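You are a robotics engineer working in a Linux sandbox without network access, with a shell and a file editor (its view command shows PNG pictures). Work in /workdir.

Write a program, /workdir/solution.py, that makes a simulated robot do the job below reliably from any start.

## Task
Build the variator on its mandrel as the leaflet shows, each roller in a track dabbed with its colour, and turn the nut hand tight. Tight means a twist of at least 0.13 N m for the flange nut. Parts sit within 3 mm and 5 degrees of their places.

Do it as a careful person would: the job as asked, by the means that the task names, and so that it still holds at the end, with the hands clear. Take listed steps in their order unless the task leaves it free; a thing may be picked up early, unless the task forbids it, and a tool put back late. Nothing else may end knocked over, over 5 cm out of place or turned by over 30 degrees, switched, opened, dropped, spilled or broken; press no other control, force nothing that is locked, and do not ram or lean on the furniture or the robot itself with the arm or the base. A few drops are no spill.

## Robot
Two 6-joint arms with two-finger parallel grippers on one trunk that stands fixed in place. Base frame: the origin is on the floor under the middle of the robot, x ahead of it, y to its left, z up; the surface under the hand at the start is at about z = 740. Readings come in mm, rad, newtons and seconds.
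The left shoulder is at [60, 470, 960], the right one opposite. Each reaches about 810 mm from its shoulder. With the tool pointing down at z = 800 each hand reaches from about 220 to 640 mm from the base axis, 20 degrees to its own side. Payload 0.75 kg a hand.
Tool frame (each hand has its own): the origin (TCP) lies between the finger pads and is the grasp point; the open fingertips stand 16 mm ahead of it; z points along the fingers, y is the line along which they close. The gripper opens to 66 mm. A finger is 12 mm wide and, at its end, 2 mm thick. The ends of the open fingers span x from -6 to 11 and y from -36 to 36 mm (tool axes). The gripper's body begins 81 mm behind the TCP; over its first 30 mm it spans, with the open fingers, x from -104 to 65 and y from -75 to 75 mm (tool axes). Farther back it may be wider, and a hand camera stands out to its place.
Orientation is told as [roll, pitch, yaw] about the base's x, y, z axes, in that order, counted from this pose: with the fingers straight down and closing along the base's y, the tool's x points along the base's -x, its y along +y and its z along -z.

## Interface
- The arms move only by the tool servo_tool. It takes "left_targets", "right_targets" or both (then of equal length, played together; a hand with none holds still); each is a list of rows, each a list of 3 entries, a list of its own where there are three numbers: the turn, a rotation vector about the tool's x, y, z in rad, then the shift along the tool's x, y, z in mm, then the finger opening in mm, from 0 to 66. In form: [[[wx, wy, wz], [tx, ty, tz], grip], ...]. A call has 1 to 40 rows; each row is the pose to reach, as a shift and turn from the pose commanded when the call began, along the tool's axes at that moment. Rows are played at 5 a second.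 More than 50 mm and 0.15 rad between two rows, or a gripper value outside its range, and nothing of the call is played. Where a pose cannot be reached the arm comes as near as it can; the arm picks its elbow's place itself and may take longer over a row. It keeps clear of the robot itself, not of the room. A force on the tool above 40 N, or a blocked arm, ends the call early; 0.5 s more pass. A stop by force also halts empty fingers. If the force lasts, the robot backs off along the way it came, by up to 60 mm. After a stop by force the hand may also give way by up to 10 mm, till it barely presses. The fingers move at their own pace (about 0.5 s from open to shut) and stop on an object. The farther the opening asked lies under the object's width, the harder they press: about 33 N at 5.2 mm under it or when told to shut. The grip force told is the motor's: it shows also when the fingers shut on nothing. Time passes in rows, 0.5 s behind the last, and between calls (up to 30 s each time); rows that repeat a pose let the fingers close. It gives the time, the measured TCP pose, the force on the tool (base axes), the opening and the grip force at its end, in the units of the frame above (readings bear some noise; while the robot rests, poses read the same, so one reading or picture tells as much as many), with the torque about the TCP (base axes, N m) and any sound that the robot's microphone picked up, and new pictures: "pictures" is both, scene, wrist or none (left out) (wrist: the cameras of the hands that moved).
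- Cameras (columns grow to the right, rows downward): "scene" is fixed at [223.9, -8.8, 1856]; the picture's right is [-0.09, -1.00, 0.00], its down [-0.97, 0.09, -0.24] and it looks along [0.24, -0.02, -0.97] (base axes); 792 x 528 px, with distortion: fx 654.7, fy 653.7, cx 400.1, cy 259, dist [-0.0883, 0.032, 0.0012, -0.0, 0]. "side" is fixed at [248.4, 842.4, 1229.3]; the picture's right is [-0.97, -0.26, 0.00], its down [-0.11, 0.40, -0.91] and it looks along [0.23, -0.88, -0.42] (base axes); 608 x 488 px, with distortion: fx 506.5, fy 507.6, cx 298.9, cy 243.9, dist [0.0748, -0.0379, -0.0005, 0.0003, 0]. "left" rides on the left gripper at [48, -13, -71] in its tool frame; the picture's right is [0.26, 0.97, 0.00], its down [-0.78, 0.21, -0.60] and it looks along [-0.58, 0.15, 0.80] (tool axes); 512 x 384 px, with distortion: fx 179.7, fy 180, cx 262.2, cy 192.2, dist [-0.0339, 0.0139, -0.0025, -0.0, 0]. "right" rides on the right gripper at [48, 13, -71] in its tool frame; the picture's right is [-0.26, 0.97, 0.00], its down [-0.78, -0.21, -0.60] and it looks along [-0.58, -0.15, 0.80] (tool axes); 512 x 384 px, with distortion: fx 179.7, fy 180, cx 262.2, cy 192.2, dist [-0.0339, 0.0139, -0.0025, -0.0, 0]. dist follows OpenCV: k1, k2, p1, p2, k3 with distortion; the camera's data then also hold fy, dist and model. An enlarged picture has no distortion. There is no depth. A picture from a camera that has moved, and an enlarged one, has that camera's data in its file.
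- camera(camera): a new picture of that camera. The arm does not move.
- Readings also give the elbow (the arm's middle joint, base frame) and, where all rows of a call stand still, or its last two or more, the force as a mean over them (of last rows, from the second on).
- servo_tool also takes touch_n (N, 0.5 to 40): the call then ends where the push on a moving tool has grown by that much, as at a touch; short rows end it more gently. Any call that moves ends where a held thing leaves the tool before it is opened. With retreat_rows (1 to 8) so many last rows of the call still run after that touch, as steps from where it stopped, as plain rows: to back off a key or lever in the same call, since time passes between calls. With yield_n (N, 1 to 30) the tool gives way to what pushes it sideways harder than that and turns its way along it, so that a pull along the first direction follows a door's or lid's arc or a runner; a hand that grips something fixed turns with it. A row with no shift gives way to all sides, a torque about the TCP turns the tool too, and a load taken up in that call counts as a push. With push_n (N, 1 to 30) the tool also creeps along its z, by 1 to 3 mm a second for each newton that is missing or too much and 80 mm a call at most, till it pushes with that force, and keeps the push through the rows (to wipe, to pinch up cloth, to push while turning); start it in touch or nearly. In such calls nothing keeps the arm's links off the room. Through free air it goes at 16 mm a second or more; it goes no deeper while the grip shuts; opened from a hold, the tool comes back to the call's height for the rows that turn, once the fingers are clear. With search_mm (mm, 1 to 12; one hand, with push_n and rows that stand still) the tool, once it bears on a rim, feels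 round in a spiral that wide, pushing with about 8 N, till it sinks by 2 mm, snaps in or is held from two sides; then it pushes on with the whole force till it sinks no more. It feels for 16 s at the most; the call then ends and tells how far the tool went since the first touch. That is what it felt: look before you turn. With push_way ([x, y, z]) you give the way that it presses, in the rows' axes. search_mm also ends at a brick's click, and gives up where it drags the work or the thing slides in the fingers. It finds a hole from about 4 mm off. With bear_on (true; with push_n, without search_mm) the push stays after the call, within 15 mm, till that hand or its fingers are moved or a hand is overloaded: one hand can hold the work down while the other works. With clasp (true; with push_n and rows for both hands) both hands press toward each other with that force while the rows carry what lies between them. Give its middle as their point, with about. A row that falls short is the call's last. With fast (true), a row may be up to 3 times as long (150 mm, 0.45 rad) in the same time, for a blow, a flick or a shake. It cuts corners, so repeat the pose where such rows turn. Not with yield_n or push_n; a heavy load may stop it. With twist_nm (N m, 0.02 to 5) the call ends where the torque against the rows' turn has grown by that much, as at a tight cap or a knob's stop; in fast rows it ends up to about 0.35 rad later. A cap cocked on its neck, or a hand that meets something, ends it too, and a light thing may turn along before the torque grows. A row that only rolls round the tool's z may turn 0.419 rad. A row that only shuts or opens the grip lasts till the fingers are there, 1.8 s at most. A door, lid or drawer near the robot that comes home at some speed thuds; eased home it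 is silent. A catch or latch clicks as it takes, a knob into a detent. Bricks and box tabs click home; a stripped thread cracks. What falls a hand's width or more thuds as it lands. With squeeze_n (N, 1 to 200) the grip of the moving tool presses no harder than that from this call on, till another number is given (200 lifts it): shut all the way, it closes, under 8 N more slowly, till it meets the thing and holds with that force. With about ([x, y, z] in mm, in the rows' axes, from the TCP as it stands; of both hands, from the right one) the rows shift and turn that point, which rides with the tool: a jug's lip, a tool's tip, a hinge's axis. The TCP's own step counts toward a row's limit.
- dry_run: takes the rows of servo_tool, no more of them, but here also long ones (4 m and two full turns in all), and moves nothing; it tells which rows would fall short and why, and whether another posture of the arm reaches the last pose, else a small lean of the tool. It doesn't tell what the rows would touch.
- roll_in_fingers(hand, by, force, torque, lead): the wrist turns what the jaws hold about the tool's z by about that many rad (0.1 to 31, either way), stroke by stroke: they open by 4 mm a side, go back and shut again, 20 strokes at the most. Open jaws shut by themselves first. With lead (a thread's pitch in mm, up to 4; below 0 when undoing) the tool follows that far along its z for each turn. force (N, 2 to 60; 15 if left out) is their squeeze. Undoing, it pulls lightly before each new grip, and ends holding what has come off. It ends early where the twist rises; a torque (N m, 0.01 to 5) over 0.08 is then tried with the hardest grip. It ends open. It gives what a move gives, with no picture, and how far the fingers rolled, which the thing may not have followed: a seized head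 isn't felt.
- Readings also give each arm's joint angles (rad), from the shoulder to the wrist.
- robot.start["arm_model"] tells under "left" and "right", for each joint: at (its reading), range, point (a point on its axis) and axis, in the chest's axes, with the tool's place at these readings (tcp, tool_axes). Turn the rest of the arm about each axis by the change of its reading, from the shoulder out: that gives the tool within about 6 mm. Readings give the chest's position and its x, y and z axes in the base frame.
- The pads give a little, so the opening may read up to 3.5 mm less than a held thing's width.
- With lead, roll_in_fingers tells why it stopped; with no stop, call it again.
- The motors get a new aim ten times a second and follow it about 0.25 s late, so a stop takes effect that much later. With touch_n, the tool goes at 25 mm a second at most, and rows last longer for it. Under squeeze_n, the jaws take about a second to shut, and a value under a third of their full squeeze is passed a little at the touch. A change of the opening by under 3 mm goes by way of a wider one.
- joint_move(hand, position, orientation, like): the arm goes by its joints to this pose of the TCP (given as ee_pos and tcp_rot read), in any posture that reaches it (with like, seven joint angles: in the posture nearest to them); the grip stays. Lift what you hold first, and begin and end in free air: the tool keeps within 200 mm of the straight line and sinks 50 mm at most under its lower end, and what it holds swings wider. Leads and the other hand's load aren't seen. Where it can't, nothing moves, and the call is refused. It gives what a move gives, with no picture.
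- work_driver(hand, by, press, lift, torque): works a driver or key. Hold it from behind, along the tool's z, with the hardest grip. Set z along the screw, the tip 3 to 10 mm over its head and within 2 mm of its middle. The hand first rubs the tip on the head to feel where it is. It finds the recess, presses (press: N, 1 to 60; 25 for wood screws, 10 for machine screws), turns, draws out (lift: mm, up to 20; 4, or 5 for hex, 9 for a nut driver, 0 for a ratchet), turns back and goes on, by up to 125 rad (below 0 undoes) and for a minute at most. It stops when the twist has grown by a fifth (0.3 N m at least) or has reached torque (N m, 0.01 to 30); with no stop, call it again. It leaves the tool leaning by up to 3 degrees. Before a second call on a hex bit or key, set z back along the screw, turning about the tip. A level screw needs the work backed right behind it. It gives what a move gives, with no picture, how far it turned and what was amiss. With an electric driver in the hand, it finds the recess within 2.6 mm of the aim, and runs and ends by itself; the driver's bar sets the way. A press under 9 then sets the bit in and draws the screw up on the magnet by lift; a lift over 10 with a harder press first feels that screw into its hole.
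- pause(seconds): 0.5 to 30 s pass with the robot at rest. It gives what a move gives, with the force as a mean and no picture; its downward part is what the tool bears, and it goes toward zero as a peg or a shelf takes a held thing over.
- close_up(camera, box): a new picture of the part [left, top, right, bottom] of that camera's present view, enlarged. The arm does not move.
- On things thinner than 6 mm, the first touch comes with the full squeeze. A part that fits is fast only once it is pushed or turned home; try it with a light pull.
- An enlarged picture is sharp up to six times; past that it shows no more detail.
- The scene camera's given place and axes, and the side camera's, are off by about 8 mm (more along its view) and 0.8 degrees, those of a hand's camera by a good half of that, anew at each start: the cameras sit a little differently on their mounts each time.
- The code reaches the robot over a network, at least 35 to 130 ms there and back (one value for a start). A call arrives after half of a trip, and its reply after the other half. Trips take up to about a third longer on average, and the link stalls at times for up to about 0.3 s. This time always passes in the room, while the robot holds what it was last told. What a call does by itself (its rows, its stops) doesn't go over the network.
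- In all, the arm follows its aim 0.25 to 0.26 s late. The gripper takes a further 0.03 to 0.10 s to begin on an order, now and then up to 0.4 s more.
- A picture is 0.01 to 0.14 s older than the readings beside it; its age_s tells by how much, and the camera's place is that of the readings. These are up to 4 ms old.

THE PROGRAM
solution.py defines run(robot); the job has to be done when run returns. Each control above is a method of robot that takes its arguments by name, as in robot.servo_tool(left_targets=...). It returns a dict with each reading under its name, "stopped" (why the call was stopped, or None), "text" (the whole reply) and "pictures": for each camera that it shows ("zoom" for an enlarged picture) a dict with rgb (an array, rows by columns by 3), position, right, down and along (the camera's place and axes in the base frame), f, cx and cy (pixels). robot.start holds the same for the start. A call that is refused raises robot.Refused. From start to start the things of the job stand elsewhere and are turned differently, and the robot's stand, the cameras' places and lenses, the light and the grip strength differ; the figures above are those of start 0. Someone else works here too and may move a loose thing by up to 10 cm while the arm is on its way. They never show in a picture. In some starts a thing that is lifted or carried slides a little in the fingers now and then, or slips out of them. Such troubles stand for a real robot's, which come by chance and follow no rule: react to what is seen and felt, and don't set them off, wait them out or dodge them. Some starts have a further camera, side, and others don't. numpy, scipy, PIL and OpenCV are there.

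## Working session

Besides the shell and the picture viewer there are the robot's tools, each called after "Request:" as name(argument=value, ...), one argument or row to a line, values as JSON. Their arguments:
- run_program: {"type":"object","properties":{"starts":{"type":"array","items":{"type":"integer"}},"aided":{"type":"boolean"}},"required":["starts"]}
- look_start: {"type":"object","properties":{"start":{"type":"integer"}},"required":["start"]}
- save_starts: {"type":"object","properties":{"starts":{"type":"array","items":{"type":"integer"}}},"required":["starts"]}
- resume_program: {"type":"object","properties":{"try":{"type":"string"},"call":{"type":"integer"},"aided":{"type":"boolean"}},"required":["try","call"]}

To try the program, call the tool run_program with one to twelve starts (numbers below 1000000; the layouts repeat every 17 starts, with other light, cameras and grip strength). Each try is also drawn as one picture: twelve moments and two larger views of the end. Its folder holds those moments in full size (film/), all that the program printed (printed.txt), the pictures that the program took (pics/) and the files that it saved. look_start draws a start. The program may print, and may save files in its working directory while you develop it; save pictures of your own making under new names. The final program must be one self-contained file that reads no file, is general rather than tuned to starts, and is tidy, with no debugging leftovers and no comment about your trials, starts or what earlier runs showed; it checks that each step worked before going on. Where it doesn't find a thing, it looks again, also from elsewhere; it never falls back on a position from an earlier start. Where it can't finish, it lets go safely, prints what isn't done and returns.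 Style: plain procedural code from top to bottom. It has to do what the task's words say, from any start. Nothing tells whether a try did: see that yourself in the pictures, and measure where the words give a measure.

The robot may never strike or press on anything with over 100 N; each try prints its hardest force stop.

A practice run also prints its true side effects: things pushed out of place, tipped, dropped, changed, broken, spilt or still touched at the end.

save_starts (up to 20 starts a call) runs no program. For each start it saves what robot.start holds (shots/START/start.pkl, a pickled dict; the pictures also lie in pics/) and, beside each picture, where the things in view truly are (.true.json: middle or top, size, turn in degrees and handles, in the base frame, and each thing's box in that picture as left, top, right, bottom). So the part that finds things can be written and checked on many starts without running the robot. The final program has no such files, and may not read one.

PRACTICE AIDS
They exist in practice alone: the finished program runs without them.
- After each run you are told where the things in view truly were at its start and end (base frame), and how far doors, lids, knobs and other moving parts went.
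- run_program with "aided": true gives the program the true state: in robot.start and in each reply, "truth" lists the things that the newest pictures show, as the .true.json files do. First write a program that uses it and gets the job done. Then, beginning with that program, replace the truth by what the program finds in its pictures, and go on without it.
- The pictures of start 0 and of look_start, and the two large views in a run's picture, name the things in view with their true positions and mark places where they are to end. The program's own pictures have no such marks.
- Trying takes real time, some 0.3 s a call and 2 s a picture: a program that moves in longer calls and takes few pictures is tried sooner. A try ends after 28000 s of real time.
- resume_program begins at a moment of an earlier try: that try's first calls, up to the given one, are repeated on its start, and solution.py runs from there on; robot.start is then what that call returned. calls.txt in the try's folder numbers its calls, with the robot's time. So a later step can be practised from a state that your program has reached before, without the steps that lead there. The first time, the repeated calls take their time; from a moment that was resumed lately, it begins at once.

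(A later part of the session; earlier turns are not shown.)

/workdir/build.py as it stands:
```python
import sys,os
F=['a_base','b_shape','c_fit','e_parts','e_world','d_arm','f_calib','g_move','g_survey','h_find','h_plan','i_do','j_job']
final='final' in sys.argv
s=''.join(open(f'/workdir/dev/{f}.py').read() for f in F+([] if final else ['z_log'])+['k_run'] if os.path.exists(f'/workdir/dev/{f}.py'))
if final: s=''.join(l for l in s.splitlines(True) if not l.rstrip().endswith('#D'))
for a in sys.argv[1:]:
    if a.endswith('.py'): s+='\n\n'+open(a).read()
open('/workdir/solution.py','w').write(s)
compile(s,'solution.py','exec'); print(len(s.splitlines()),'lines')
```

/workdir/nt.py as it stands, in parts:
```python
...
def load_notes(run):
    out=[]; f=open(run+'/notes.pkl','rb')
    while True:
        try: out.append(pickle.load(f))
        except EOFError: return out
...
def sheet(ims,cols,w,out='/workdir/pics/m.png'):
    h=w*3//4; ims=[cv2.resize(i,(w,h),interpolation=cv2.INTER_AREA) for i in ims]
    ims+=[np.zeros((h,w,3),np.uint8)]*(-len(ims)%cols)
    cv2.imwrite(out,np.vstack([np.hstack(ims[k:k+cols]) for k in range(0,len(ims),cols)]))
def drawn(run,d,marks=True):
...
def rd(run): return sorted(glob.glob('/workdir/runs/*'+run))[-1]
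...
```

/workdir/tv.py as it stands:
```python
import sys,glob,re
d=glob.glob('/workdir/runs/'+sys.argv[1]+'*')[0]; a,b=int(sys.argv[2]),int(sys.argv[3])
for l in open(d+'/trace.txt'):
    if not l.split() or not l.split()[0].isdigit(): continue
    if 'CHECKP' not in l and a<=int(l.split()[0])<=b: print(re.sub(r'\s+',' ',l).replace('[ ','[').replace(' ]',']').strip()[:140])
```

```bash
cd /workdir; python3 build.py
for s in 136 137 139 143 149 152; do echo "== $s"; python3 tv.py 033_start$s 70 9999 | grep "DROPPED\|SETBACK\|GIVEN\|examine\|MOVE\|seated\| left .* lift\|closed" | grep -v "SETBACK dropped" | awk '{$2=""; print}' | cut -c1-75 | sed 's/copper //; s/sliding //; s/nylon //; s/examine/ex/; s/SETBACK/SB/' | tr '\n' '|' | sed 's/|[0-9]*  DROPPED/\n&/g'; echo; done
```

```text
2361 lines
== 136
74  ex slider v47 [0.3 0.83 0.31]|76  ex slider v48 [0.14 0.71 0.29]|78  ex slider v49 [0.23 0.82 0.23]|81  ex flange nut v50 [0.22 0.29]|83  ex flange nut v51 [0.18 0.77]|85  ex boss v52 [0.13]|87  ex boss v53 [0.13]|90  ex boss v54 [0.19]|93  ex boss v55 [0.32]|95  ex boss v56 [0.1]|97  ex boss v57 [0.75]|97  MOVE shim left 12.97 1 45.|103  closed 31.9 for 33.
|107  DROPPED shim 130 [469.45 135.19 905.87]|112  ex shim v60 [0.05]|114  ex shim v61 [0.08]|158  ex shim v94 [0.07]|160  ex shim v95 [0.]|162  ex shim v96 [0.92]|162  MOVE shim left 15.71 1 45.|173  SB stopped in row 2 (left hand): the force on the tool passed its|175  MOVE shim left 16.85 1 45.|188  closed 7.4 for 33.|188  SB the fingers did not close on the part|191  GIVEN UP shim|191  MOVE boss left 12.9 1 36|200  closed 23.3 for 24
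|204  DROPPED boss 110 [532.77 129.81 939.21]|209  ex boss v101 [0.71]|209  MOVE boss left 12.71 1 36|215  closed 22.8 for 24|228  left -1.77 lift 0|231  seated boss v106 0.74|231  MOVE red ring left 12.65 1 45.|243  closed 30.8 for 33.
|247  DROPPED red ring 75 [479.12 74.47 908.32]|252  ex red ring v109 [0.5]|254  ex red ring v110 [0.12]|298  ex red ring v143 [0.05]|300  ex red ring v144 [0.]|303  ex red ring v145 [0.22]|306  ex red ring v146 [0.09]|309  ex red ring v147 [0.06]|311  ex red ring v148 [0.09]|314  ex red ring v149 [0.24]|316  ex red ring v150 [0.02]|318  ex red ring v151 [0.04]|321  ex red ring v152 [0.19]|323  ex red ring v153 [0.08]|325  ex red ring v154 [0.12]|328  ex red ring v155 [0.12]|330  ex red ring v156 [0.15]|332  ex red ring v157 [0.08]|335  ex red ring v158 [0.09]|337  ex red ring v159 [0.11]|339  ex red ring v160 [0.08]|342  ex red ring v161 [0.01]|344  ex red ring v162 [0.03]|344  SB the red ring was not found|346  GIVEN UP red ring|346  MOVE pulley face left 12.65 1 44.9|352  closed 31.7 for 32.9|363  left -4.28 lift 0|366  seated pulley face v167 0.45|369  seated pulley face v168 0.47|371  seated pulley face v169 0.61|371  SB the pulley face is not in its seat|373  MOVE pulley face left 12.59 1 44.9|380  closed 31.8 for 32.9|391  left -3.58 lift 0|394  seated pulley face v174 0.77|397  seated pulley face v175 0.73|399  seated pulley face v176 0.55|399  SB the pulley face is not in its seat|401  MOVE pulley face left 12.59 1 44.9|408  closed 31.8 for 32.9|419  left -2.88 lift 0|422  seated pulley face v181 0.56|425  seated pulley face v182 0.71|427  seated pulley face v183 0.67|427  SB the pulley face is not in its seat|429  MOVE pulley face left 12.58 1 44.9|439  closed 31.9 for 32.9|451  left -5.39 lift 0|454  seated pulley face v188 0.77|457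  seated pulley face v189 0.72|459  seated pulley face v190 0.62|459  SB the pulley face is not in its seat|461  GIVEN UP pulley face|
== 137
74  ex slider v47 [0.14 0.81 0.28]|76  ex slider v48 [0.2 0.78 0.24]|78  ex slider v49 [0.22 0.83 0.23]|81  ex boss v50 [0.61 0.26]|83  ex2 boss v51 [0.58 0.65]|85  ex flange nut v52 [0.75]|85  MOVE shim left 13.96 1 45.|91  closed 31.7 for 33.
|95  DROPPED shim 110 [593.66 230.63 906.05]|100  ex shim v55 [0.83]|100  MOVE shim left 16.72 1 45.|107  closed 30.9 for 33.|110  SB stopped in row 13 (left hand): the held thing left the tool; t|116  ex shim v58 [0.78]|116  MOVE shim left 12.96 1 45.|125  closed 31.5 for 33.|140  left 3.29 lift 1|143  seated shim v63 0.81|143  MOVE boss left 13.79 1 36|149  closed 23.2 for 24
|153  DROPPED boss 75 [588.85 175.65 941.79]|158  ex boss v66 [0.09]|160  ex boss v67 [0.18]|204  ex boss v100 [0.55]|206  ex2 boss v101 [0.52 0.6]|206  MOVE boss left 15.75 1 36|212  closed 22.9 for 24|229  left -0.01 lift 0|232  seated boss v106 0.68|232  MOVE red ring left 14.52 1 45.|241  closed 31.7 for 33.
|245  DROPPED red ring 30 [637.82 164.64 906.78]|252  seated red ring v110 0.34|255  seated red ring v111 0.39|258  ex red ring v112 [0.36]|302  ex red ring v145 [0.04]|305  ex red ring v146 [0.2]|307  ex red ring v147 [0.08]|310  ex red ring v148 [0.]|313  ex red ring v149 [0.26]|315  ex red ring v150 [0.14]|317  ex red ring v151 [0.09]|320  ex red ring v152 [0.31]|323  ex red ring v153 [0.14]|326  ex red ring v154 [0.38]|329  ex red ring v155 [0.14]|332  ex red ring v156 [0.09]|335  ex red ring v157 [0.1]|337  ex red ring v158 [0.14]|340  ex red ring v159 [0.08]|343  ex red ring v160 [0.07]|345  ex red ring v161 [0.05]|347  ex red ring v162 [0.14]|350  ex red ring v163 [0.08]|352  ex red ring v164 [0.07]|352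  SB the red ring was not found|354  GIVEN UP red ring|354  MOVE pulley face left 14.15 1 44.9|360  closed 31.7 for 32.9|371  SB the hand met something on its way down|389  SB the pulley face does not go down|393  ex pulley face v172 [0.78]|393  MOVE pulley face left 14.46 1 44.9|399  closed 31.8 for 32.9|418  left 40.32 lift 0|425  left 40.37 lift 0|442  left 40.26 lift 0|456  left 42.06 lift 0|473  left 40.58 lift 0|492  left 40.52 lift 0|514  left 48.42 lift 0|523  left 33.52 lift 0|535  SB the pulley face does not go down|539  ex pulley face v192 [0.78]|539  MOVE pulley face left 14.58 1 44.9|548  closed 31.8 for 32.9|572  left 42.75 lift 0|587  left -3.6 lift 0|590  seated pulley face v199 0.7|593  seated pulley face v200 0.63|595  seated pulley face v201 0.6|595  SB the pulley face is not in its seat|597  GIVEN UP pulley face|
== 139
74  ex slider v47 [0.26 0.76 0.36]|76  ex slider v48 [0.16 0.84 0.4]|79  ex flange nut v49 [0.22 0.34 0.67]|81  ex2 flange nut v50 [0.63 0.71]|83  ex slider v51 [0.19 0.36]|85  ex slider v52 [0.18 0.79]|88  ex boss v53 [0.33]|91  ex boss v54 [0.43]|93  ex boss v55 [0.22]|96  ex boss v56 [0.21]|99  ex boss v57 [0.13]|101  ex boss v58 [0.77]|101  MOVE shim left 10.05 1 45.|110  closed 31.8 for 33.
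|114  DROPPED shim 110 [369.5 235.8 907.21]|119  ex shim v61 [0.85]|119  MOVE shim left 13. 1 45.|126  closed 31.8 for 33.|143  left 1.53 lift 0|146  seated shim v66 0.79|146  MOVE boss left 10. 1 36|152  closed 23.2 for 24
|156  DROPPED boss 75 [386.62 199.99 939.06]|161  ex boss v69 [0.19]|163  ex boss v70 [0.19]|207  ex boss v103 [0.29]|209  ex boss v104 [0.36]|211  ex boss v105 [0.6]|213  ex2 boss v106 [0.6 0.7]|213  MOVE boss left 14.89 1 36|219  closed 23.4 for 24|233  left 0.05 lift 0|236  seated boss v111 0.75|236  MOVE red ring left 10.9 1 45.|245  closed 31.2 for 33.
|249  DROPPED red ring 130 [357.82 259.26 908.15]|254  ex red ring v114 [0.88]|254  MOVE red ring left 13.35 1 45.|261  closed 31.4 for 33.|276  left 0.18 lift 0|279  seated red ring v119 0.77|279  MOVE pulley face left 10. 1 44.9|285  closed 32.7 for 32.9|300  left 1.11 lift 0|303  seated pulley face v124 0.76|306  MOVE roller right 12.44 1 26|316  closed 12.8 for 14
|321  DROPPED roller 30 [358.06 73.17 871.1]|333  seated roller v132 0.32|336  seated roller v134 0.25|338  ex roller v135 [0.54]|340  ex2 roller v136 [0.48 0.59]|340  MOVE roller left 10.76 1 22|342  MOVE roller left 10.25 1 26|348  closed 0. for 14|348  SB the fingers did not close on the part|354  MOVE roller left 11.22 1 26|356  MOVE roller left 11.2 1 26|358  SB the roller is not where it was|360  GIVEN UP roller|360  MOVE ramp plate right 13.59 1 41.84|370  closed 28.8 for 29.84|384  left 13.91 lift 0|387  seated ramp plate v146 0.77|387  MOVE slider right 22.25 2 30|396  closed 16.6 for 18|405  MOVE slider left 10.48 1 30|415  closed 17.1 for 18
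|419  DROPPED slider 75 [371.73 2.42 898.]|424  ex slider v152 [0.88]|424  MOVE slider left 11.3 1 30|433  closed 17. for 18|444  left -1.04 lift 1|452  seated slider v160 0.65|452  MOVE starter gear right 13.48 1 53.7|462  closed 40.2 for 41.7
|466  DROPPED starter gear 30 [386.27 104.28 915.29]|473  seated starter gear v164 0.22|475  seated starter gear v165 0.19|477  ex starter gear v166 [0.05]|521  ex starter gear v199 [0.2]|523  ex starter gear v200 [0.26]|525  ex starter gear v201 [0.15]|528  ex starter gear v202 [0.09]|530  ex starter gear v203 [0.1]|532  ex starter gear v204 [0.15]|534  ex starter gear v205 [0.23]|536  ex starter gear v206 [0.16]|538  ex starter gear v207 [0.1]|541  ex starter gear v208 [0.09]|544  ex starter gear v209 [0.08]|546  ex starter gear v210 [0.2]|549  ex starter gear v211 [0.16]|551  ex starter gear v212 [0.15]|553  ex starter gear v213 [0.07]|555  ex starter gear v214 [0.07]|558  ex starter gear v215 [0.1]|560  ex starter gear v216 [0.04]|562  ex starter gear v217 [0.15]|564  ex starter gear v218 [0.11]|564  SB the starter gear was not found|566  GIVEN UP starter gear|566  MOVE washer right 13.67 1 37.|582  closed 23.6 for 25.
|586  DROPPED washer 110 [428.85 33.92 911.77]|591  ex washer v221 [0.78]|591  MOVE washer left 14.88 1 37.|599  closed 24. for 25.|609  left -3.38 lift 0|612  seated washer v226 0.73|615  seated washer v227 0.72|617  seated washer v228 0.64|617  MOVE flange nut left 34.83 2 35|629  closed 21.7 for 23|638  MOVE flange nut left 18.17 1 31.4|644  closed 16.7 for 19.4
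|648  DROPPED flange nut 110 [403.56 233.42 920.16]|653  ex flange nut v234 [0.75]|653  MOVE flange nut left 10.67 1 29|659  closed 16.3 for 17|669  left 0.35 lift 0|672  seated flange nut v239 0.63|
== 143
74  ex slider v47 [0.21 0.81 0.25]|76  ex slider v48 [0.17 0.81 0.3]|78  ex slider v49 [0.19 0.86 0.41]|80  ex flange nut v50 [0.19 0.73]|83  ex boss v51 [0.68]|85  ex2 boss v52 [0.5 0.64]|85  MOVE shim left 12.58 1 45.|91  closed 31.1 for 33.
|96  DROPPED shim 130 [458.59 144.37 911.87]|102  ex shim v55 [0.]|104  ex shim v56 [0.42]|107  ex2 shim v57 [0.19 0.01]|152  ex shim v90 [0.06]|154  ex shim v91 [0.18]|156  ex shim v92 [0.29]|159  ex shim v93 [0.08]|161  ex shim v94 [0.18]|163  ex shim v95 [0.19]|166  ex shim v96 [0.07]|168  ex shim v97 [0.2]|171  ex shim v98 [0.06]|173  ex shim v99 [0.18]|176  ex shim v100 [0.04]|179  ex shim v101 [0.11]|181  ex shim v102 [0.19]|183  ex shim v103 [0.19]|186  ex shim v104 [0.2]|189  ex shim v105 [0.13]|191  ex shim v106 [0.13]|194  ex shim v107 [0.11]|197  ex shim v108 [0.11]|200  ex shim v109 [0.04]|200  SB the shim was not found|202  GIVEN UP shim|202  MOVE boss left 12.28 1 36|208  closed 23.3 for 24
|212  DROPPED boss 110 [480.52 129.18 937.39]|217  ex boss v112 [0.27]|219  ex boss v113 [0.1]|263  ex boss v146 [0.3]|265  ex boss v147 [0.11]|268  ex boss v148 [0.17]|270  ex boss v149 [0.16]|272  ex boss v150 [0.23]|275  ex boss v151 [0.19]|278  ex boss v152 [0.37]|280  ex boss v153 [0.25]|283  ex boss v154 [0.14]|286  ex boss v155 [0.31]|288  ex boss v156 [0.23]|290  ex boss v157 [0.22]|292  ex boss v158 [0.34]|294  ex boss v159 [0.33]|297  ex boss v160 [0.14]|299  ex boss v161 [0.18]|302  ex boss v162 [0.25]|304  ex boss v163 [0.31]|307  ex boss v164 [0.22]|310  ex boss v165 [0.09]|310  SB the boss was not found|315  ex boss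 v166 [0.18]|317  ex boss v167 [0.12]|361  ex boss v200 [0.3]|363  ex boss v201 [0.13]|366  ex boss v202 [0.23]|368  ex boss v203 [0.25]|370  ex boss v204 [0.2]|373  ex boss v205 [0.18]|375  ex boss v206 [0.13]|378  ex boss v207 [0.23]|380  ex boss v208 [0.23]|382  ex boss v209 [0.27]|384  ex boss v210 [0.21]|386  ex boss v211 [0.22]|389  ex boss v212 [0.14]|392  ex boss v213 [0.26]|394  ex boss v214 [0.25]|397  ex boss v215 [0.18]|399  ex boss v216 [0.12]|401  ex boss v217 [0.26]|404  ex boss v218 [0.12]|406  ex boss v219 [0.37]|406  SB the boss was not found|408  GIVEN UP boss|
== 149
74  ex slider v47 [0.27 0.79 0.42]|76  ex slider v48 [0.16 0.88 0.4]|78  ex slider v49 [0.19 0.86 0.41]|81  ex boss v50 [0.8 0.26]|83  ex flange nut v51 [0.67]|85  ex2 flange nut v52 [0.73 0.73]|85  MOVE shim left 10.63 1 45.|91  closed 31. for 33.
|95  DROPPED shim 110 [363.82 129.27 906.16]|100  ex shim v55 [0.81]|100  MOVE shim left 13.62 1 45.|110  closed 30.9 for 33.|126  left 0.48 lift 0|129  seated shim v60 0.79|129  MOVE boss left 10.56 1 36|135  closed 23. for 24
|139  DROPPED boss 110 [384.94 122.17 936.51]|144  ex boss v63 [0.63]|146  ex2 boss v64 [0.65 0.76]|146  MOVE boss left 10.48 1 36|152  closed 23.3 for 24|165  left 0.59 lift 0|168  seated boss v69 0.76|168  MOVE red ring left 11.23 1 45.|174  closed 31.6 for 33.
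|178  DROPPED red ring 110 [358.03 130.29 908.95]|183  ex red ring v72 [0.83]|183  MOVE red ring left 13.81 1 45.|190  closed 31.5 for 33.|202  left 44.8 lift 1|218  left 0.92 lift 1|221  seated red ring v79 0.64|221  MOVE pulley face left 10.4 1 44.9|227  closed 32.8 for 32.9|245  left 0.61 lift 0|248  seated pulley face v84 0.76|251  MOVE roller right 11.38 1 26|258  closed 12.8 for 14
|262  DROPPED roller 75 [336.93 -53.91 873.03]|269  ex roller v89 [0.72]|269  MOVE roller right 11.34 1 26|275  closed 12.5 for 14|291  left -0.03 lift 1|295  seated roller v95 0.63|300  MOVE ramp plate right 10.43 1 41.84|306  closed 28.4 for 29.84|320  left 0.37 lift 0|323  seated ramp plate v102 0.84|323  MOVE slider right 10.88 1 30|325  MOVE slider right 10.68 1 30|331  closed 16.8 for 18
|335  DROPPED slider 110 [380.5 -139.61 897.43]|340  ex slider v106 [0.84]|340  MOVE slider right 10.4 1 30|342  MOVE slider right 10.34 1 30|354  closed 14. for 18|369  SB the slider does not go down|373  ex slider v113 [0.66]|375  ex2 slider v114 [0.7 0.75]|375  MOVE slider right 26.1 2 24.9|384  closed 12.3 for 12.9|393  MOVE slider right 10.74 1 30|399  closed 17.2 for 18|410  left -3.17 lift 0|418  seated slider v125 0.64|418  MOVE starter gear right 10.61 1 53.7|424  closed 39.8 for 41.7
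|428  DROPPED starter gear 30 [369.92 -6.13 912.16]|436  seated starter gear v129 0.21|438  seated starter gear v130 0.19|440  ex starter gear v131 [0.02]|483  ex starter gear v164 [0.2]|486  ex starter gear v165 [0.21]|489  ex starter gear v166 [0.12]|492  ex starter gear v167 [0.13]|495  ex starter gear v168 [0.17]|498  ex starter gear v169 [0.09]|500  ex starter gear v170 [0.08]|502  ex starter gear v171 [0.22]|505  ex starter gear v172 [0.08]|507  ex starter gear v173 [0.08]|509  ex starter gear v174 [0.09]|512  ex starter gear v175 [0.09]|514  ex starter gear v176 [0.07]|517  ex starter gear v177 [0.05]|520  ex starter gear v178 [0.08]|522  ex starter gear v179 [0.09]|525  ex starter gear v180 [0.09]|528  ex starter gear v181 [0.13]|530  ex starter gear v182 [0.08]|533  ex starter gear v183 [0.21]|533  SB the starter gear was not found|535  GIVEN UP starter gear|535  MOVE washer right 10.47 1 37.|553  closed 22.9 for 25.
|557  DROPPED washer 30 [368.76 -4.83 907.51]|565  seated washer v187 0.31|567  seated washer v188 0.24|569  ex washer v189 [0.68]|571  ex2 washer v190 [0.56 0.54]|571  MOVE washer left 10.72 1 37.|580  closed 0. for 25.|580  SB the fingers did not close on the part|583  MOVE washer left 10.79 1 37.|585  SB the washer is not where it was|587  GIVEN UP washer|587  MOVE flange nut left 10.58 1 29|589  MOVE flange nut left 10.59 1 29|598  closed 16.1 for 17
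|602  DROPPED flange nut 75 [389.89 85.79 915.33]|607  ex flange nut v196 [0.18]|609  ex flange nut v197 [0.03]|653  ex flange nut v230 [0.69]|655  ex2 flange nut v231 [0.47 0.66]|655  MOVE flange nut left 0.19 0 34.39|657  MOVE flange nut left 0.23 0 33.57|659  MOVE flange nut left 32.46 2 31.4|661  MOVE flange nut left 0.26 0 34.39|670  closed 22. for 22.39|680  ex flange nut v236 [0.54]|682  ex2 flange nut v237 [0.5 0.64]|684  MOVE flange nut left 33.81 2 31.4|686  SB the flange nut is not where it was|691  ex flange nut v240 [0.57]|693  ex2 flange nut v241 [0.56 0.64]|693  MOVE flange nut left 33.81 2 35|699  closed 22. for 23|708  MOVE flange nut left 18.13 1 31.4|714  closed 16.1 for 19.4|727  left -0.96 lift 0|730  seated flange nut v249 0.73|
== 152
74  ex slider v47 [0.21 0.86 0.47]|76  ex slider v48 [0.24 0.83 0.57]|78  ex slider v49 [0.19 0.8 0.51]|81  ex flange nut v50 [0.22 0.79]|83  ex boss v51 [0.59]|85  ex2 boss v52 [0.1 0.13]|87  ex boss v53 [0.7]|89  ex2 boss v54 [0.69 0.76]|89  MOVE shim left 15.05 1 45.|96  closed 31.9 for 33.
|100  DROPPED shim 30 [520.19 -10.95 904.25]|107  seated shim v58 0.26|109  seated shim v59 0.19|111  ex shim v60 [0.81]|115  ex2 shim v61 [0.73 0.67]|115  MOVE shim right 17.08 1 45.|126  closed 30.9 for 33.|148  left 0.9 lift 0|151  seated shim v66 0.85|151  MOVE boss left 14.75 1 36|158  closed 22.9 for 24
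|163  DROPPED boss 75 [504.9 27.59 936.72]|168  ex boss v69 [0.74]|168  MOVE boss left 14.63 1 36|180  closed 23.5 for 24|193  left 0. lift 0|196  seated boss v74 0.77|196  MOVE red ring right 14.77 1 45.|206  closed 31.8 for 33.
|210  DROPPED red ring 110 [463.32 49.85 910.72]|215  ex red ring v77 [0.86]|215  MOVE red ring right 16.93 1 41.|222  closed 31.1 for 33.|231  left 44.41 lift 1|244  left 45.55 lift 1|257  left 45.1 lift 1|264  left 42.82 lift 1|287  left 54.15 lift 0|300  ex red ring v96 [0.13]|346  ex red ring v129 [0.]|349  ex red ring v130 [0.21]|351  ex red ring v131 [0.06]|353  ex red ring v132 [0.06]|356  ex red ring v133 [0.12]|358  ex red ring v134 [0.]|361  ex red ring v135 [0.14]|364  ex red ring v136 [0.1]|367  ex red ring v137 [0.04]|369  ex red ring v138 [0.24]|371  ex red ring v139 [0.21]|373  ex red ring v140 [0.15]|376  ex red ring v141 [0.]|378  ex red ring v142 [0.08]|380  ex red ring v143 [0.03]|382  ex red ring v144 [0.38]|384  ex red ring v145 [0.2]|386  ex red ring v146 [0.41]|388  ex red ring v147 [0.12]|390  ex red ring v148 [0.06]|390  SB the red ring was not found|392  GIVEN UP red ring|392  MOVE pulley face left 14.57 1 44.9|398  closed 32.8 for 32.9|411  left -3.91 lift 0|414  seated pulley face v153 0.75|417  seated pulley face v154 0.78|419  seated pulley face v155 0.79|419  SB the pulley face is not in its seat|421  MOVE pulley face right 11.77 1 44.9|427  closed 32.6 for 32.9|438  left -3.37 lift 0|441  seated pulley face v160 0.77|444  seated pulley face v161 0.76|446  seated pulley face v162 0.73|446  SB the pulley face is not in its seat|448  MOVE pulley face right 11.78 1 44.9|454  closed 32.7 for 32.9|465  left -3.62 lift 0|468  seated pulley face v167 0.77|471  seated pulley face v168 0.77|475  seated pulley face v169 0.72|475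  SB the pulley face is not in its seat|477  MOVE pulley face right 11.78 1 44.9|487  closed 32.8 for 32.9|498  left -3.42 lift 0|501  seated pulley face v174 0.77|504  seated pulley face v175 0.76|506  seated pulley face v176 0.71|506  SB the pulley face is not in its seat|508  GIVEN UP pulley face|
```

```bash
cd /workdir
cat > /tmp/a.py <<'E'
import sys; sys.path.insert(0,'/workdir')
from nt import *
ims=[]
for s,ns in ((136,(96,109,110)),(137,(112,)),(139,(135,136,166)),(143,(55,56,112,113)),(149,(131,189,190)),(152,(96,60))):
    run=rd('033_start%d'%s); N={d['n']:d for d in load_notes(run)}
    ims+=[drawn(run,N[n]) for n in ns]
sheet(ims,4,440)
E
python3 /tmp/a.py
```

```text
(no output)
```

View /workdir/pics/m.png

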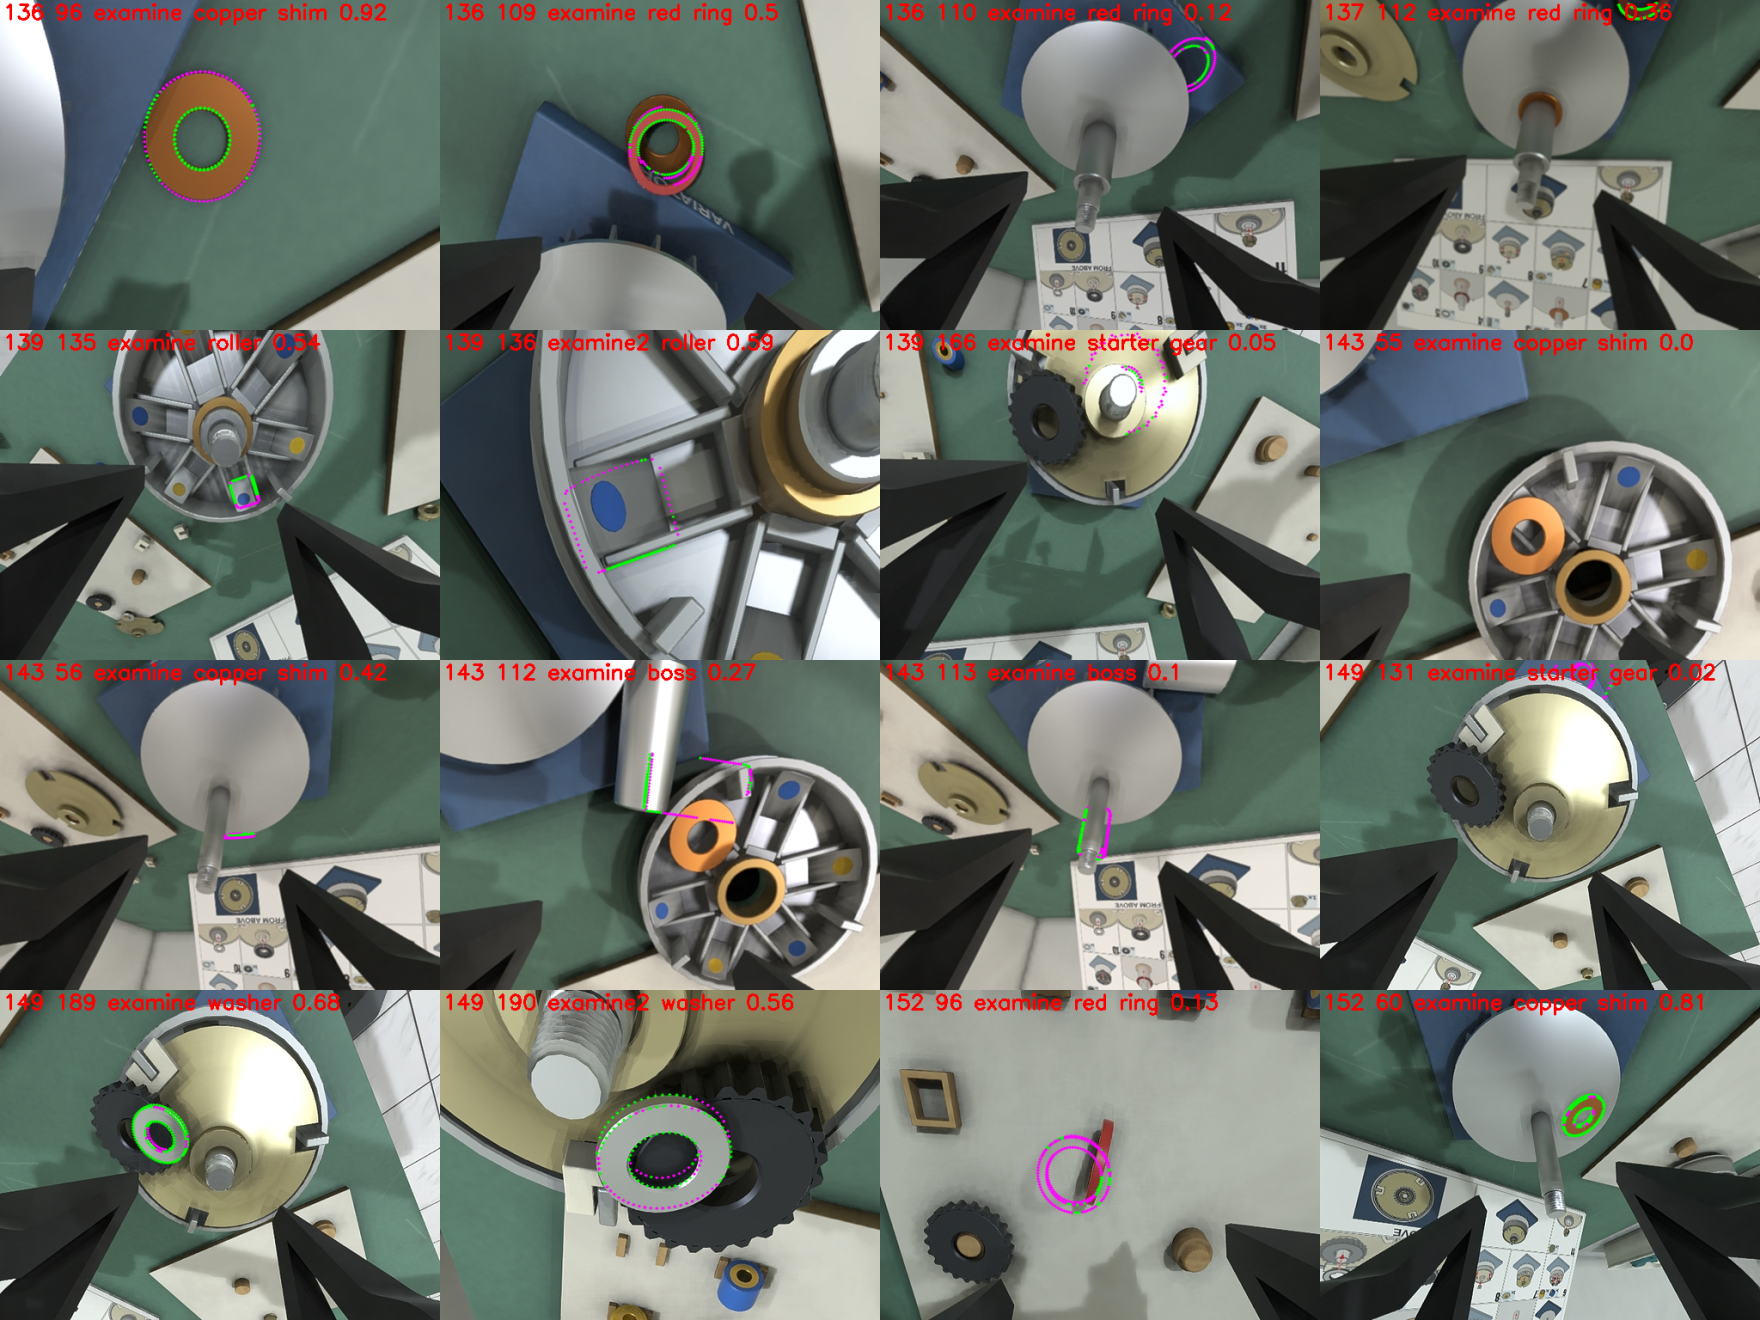

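```bash
cd /workdir && wc -l dev/*.py && cat build.py && nproc
```

```text
    87 dev/a_base.py
    97 dev/b_shape.py
   193 dev/c_fit.py
    86 dev/d_arm.py
   112 dev/e_parts.py
   123 dev/e_world.py
   132 dev/f_calib.py
   192 dev/g_move.py
   135 dev/g_survey.py
   191 dev/h_find.py
   268 dev/h_plan.py
   435 dev/i_do.py
   214 dev/j_job.py
    20 dev/k_run.py
    76 dev/z_log.py
  2361 total
import sys,os
F=['a_base','b_shape','c_fit','e_parts','e_world','d_arm','f_calib','g_move','g_survey','h_find','h_plan','i_do','j_job']
final='final' in sys.argv
s=''.join(open(f'/workdir/dev/{f}.py').read() for f in F+([] if final else ['z_log'])+['k_run'] if os.path.exists(f'/workdir/dev/{f}.py'))
if final: s=''.join(l for l in s.splitlines(True) if not l.rstrip().endswith('#D'))
for a in sys.argv[1:]:
    if a.endswith('.py'): s+='\n\n'+open(a).read()
open('/workdir/solution.py','w').write(s)
compile(s,'solution.py','exec'); print(len(s.splitlines()),'lines')
2
```

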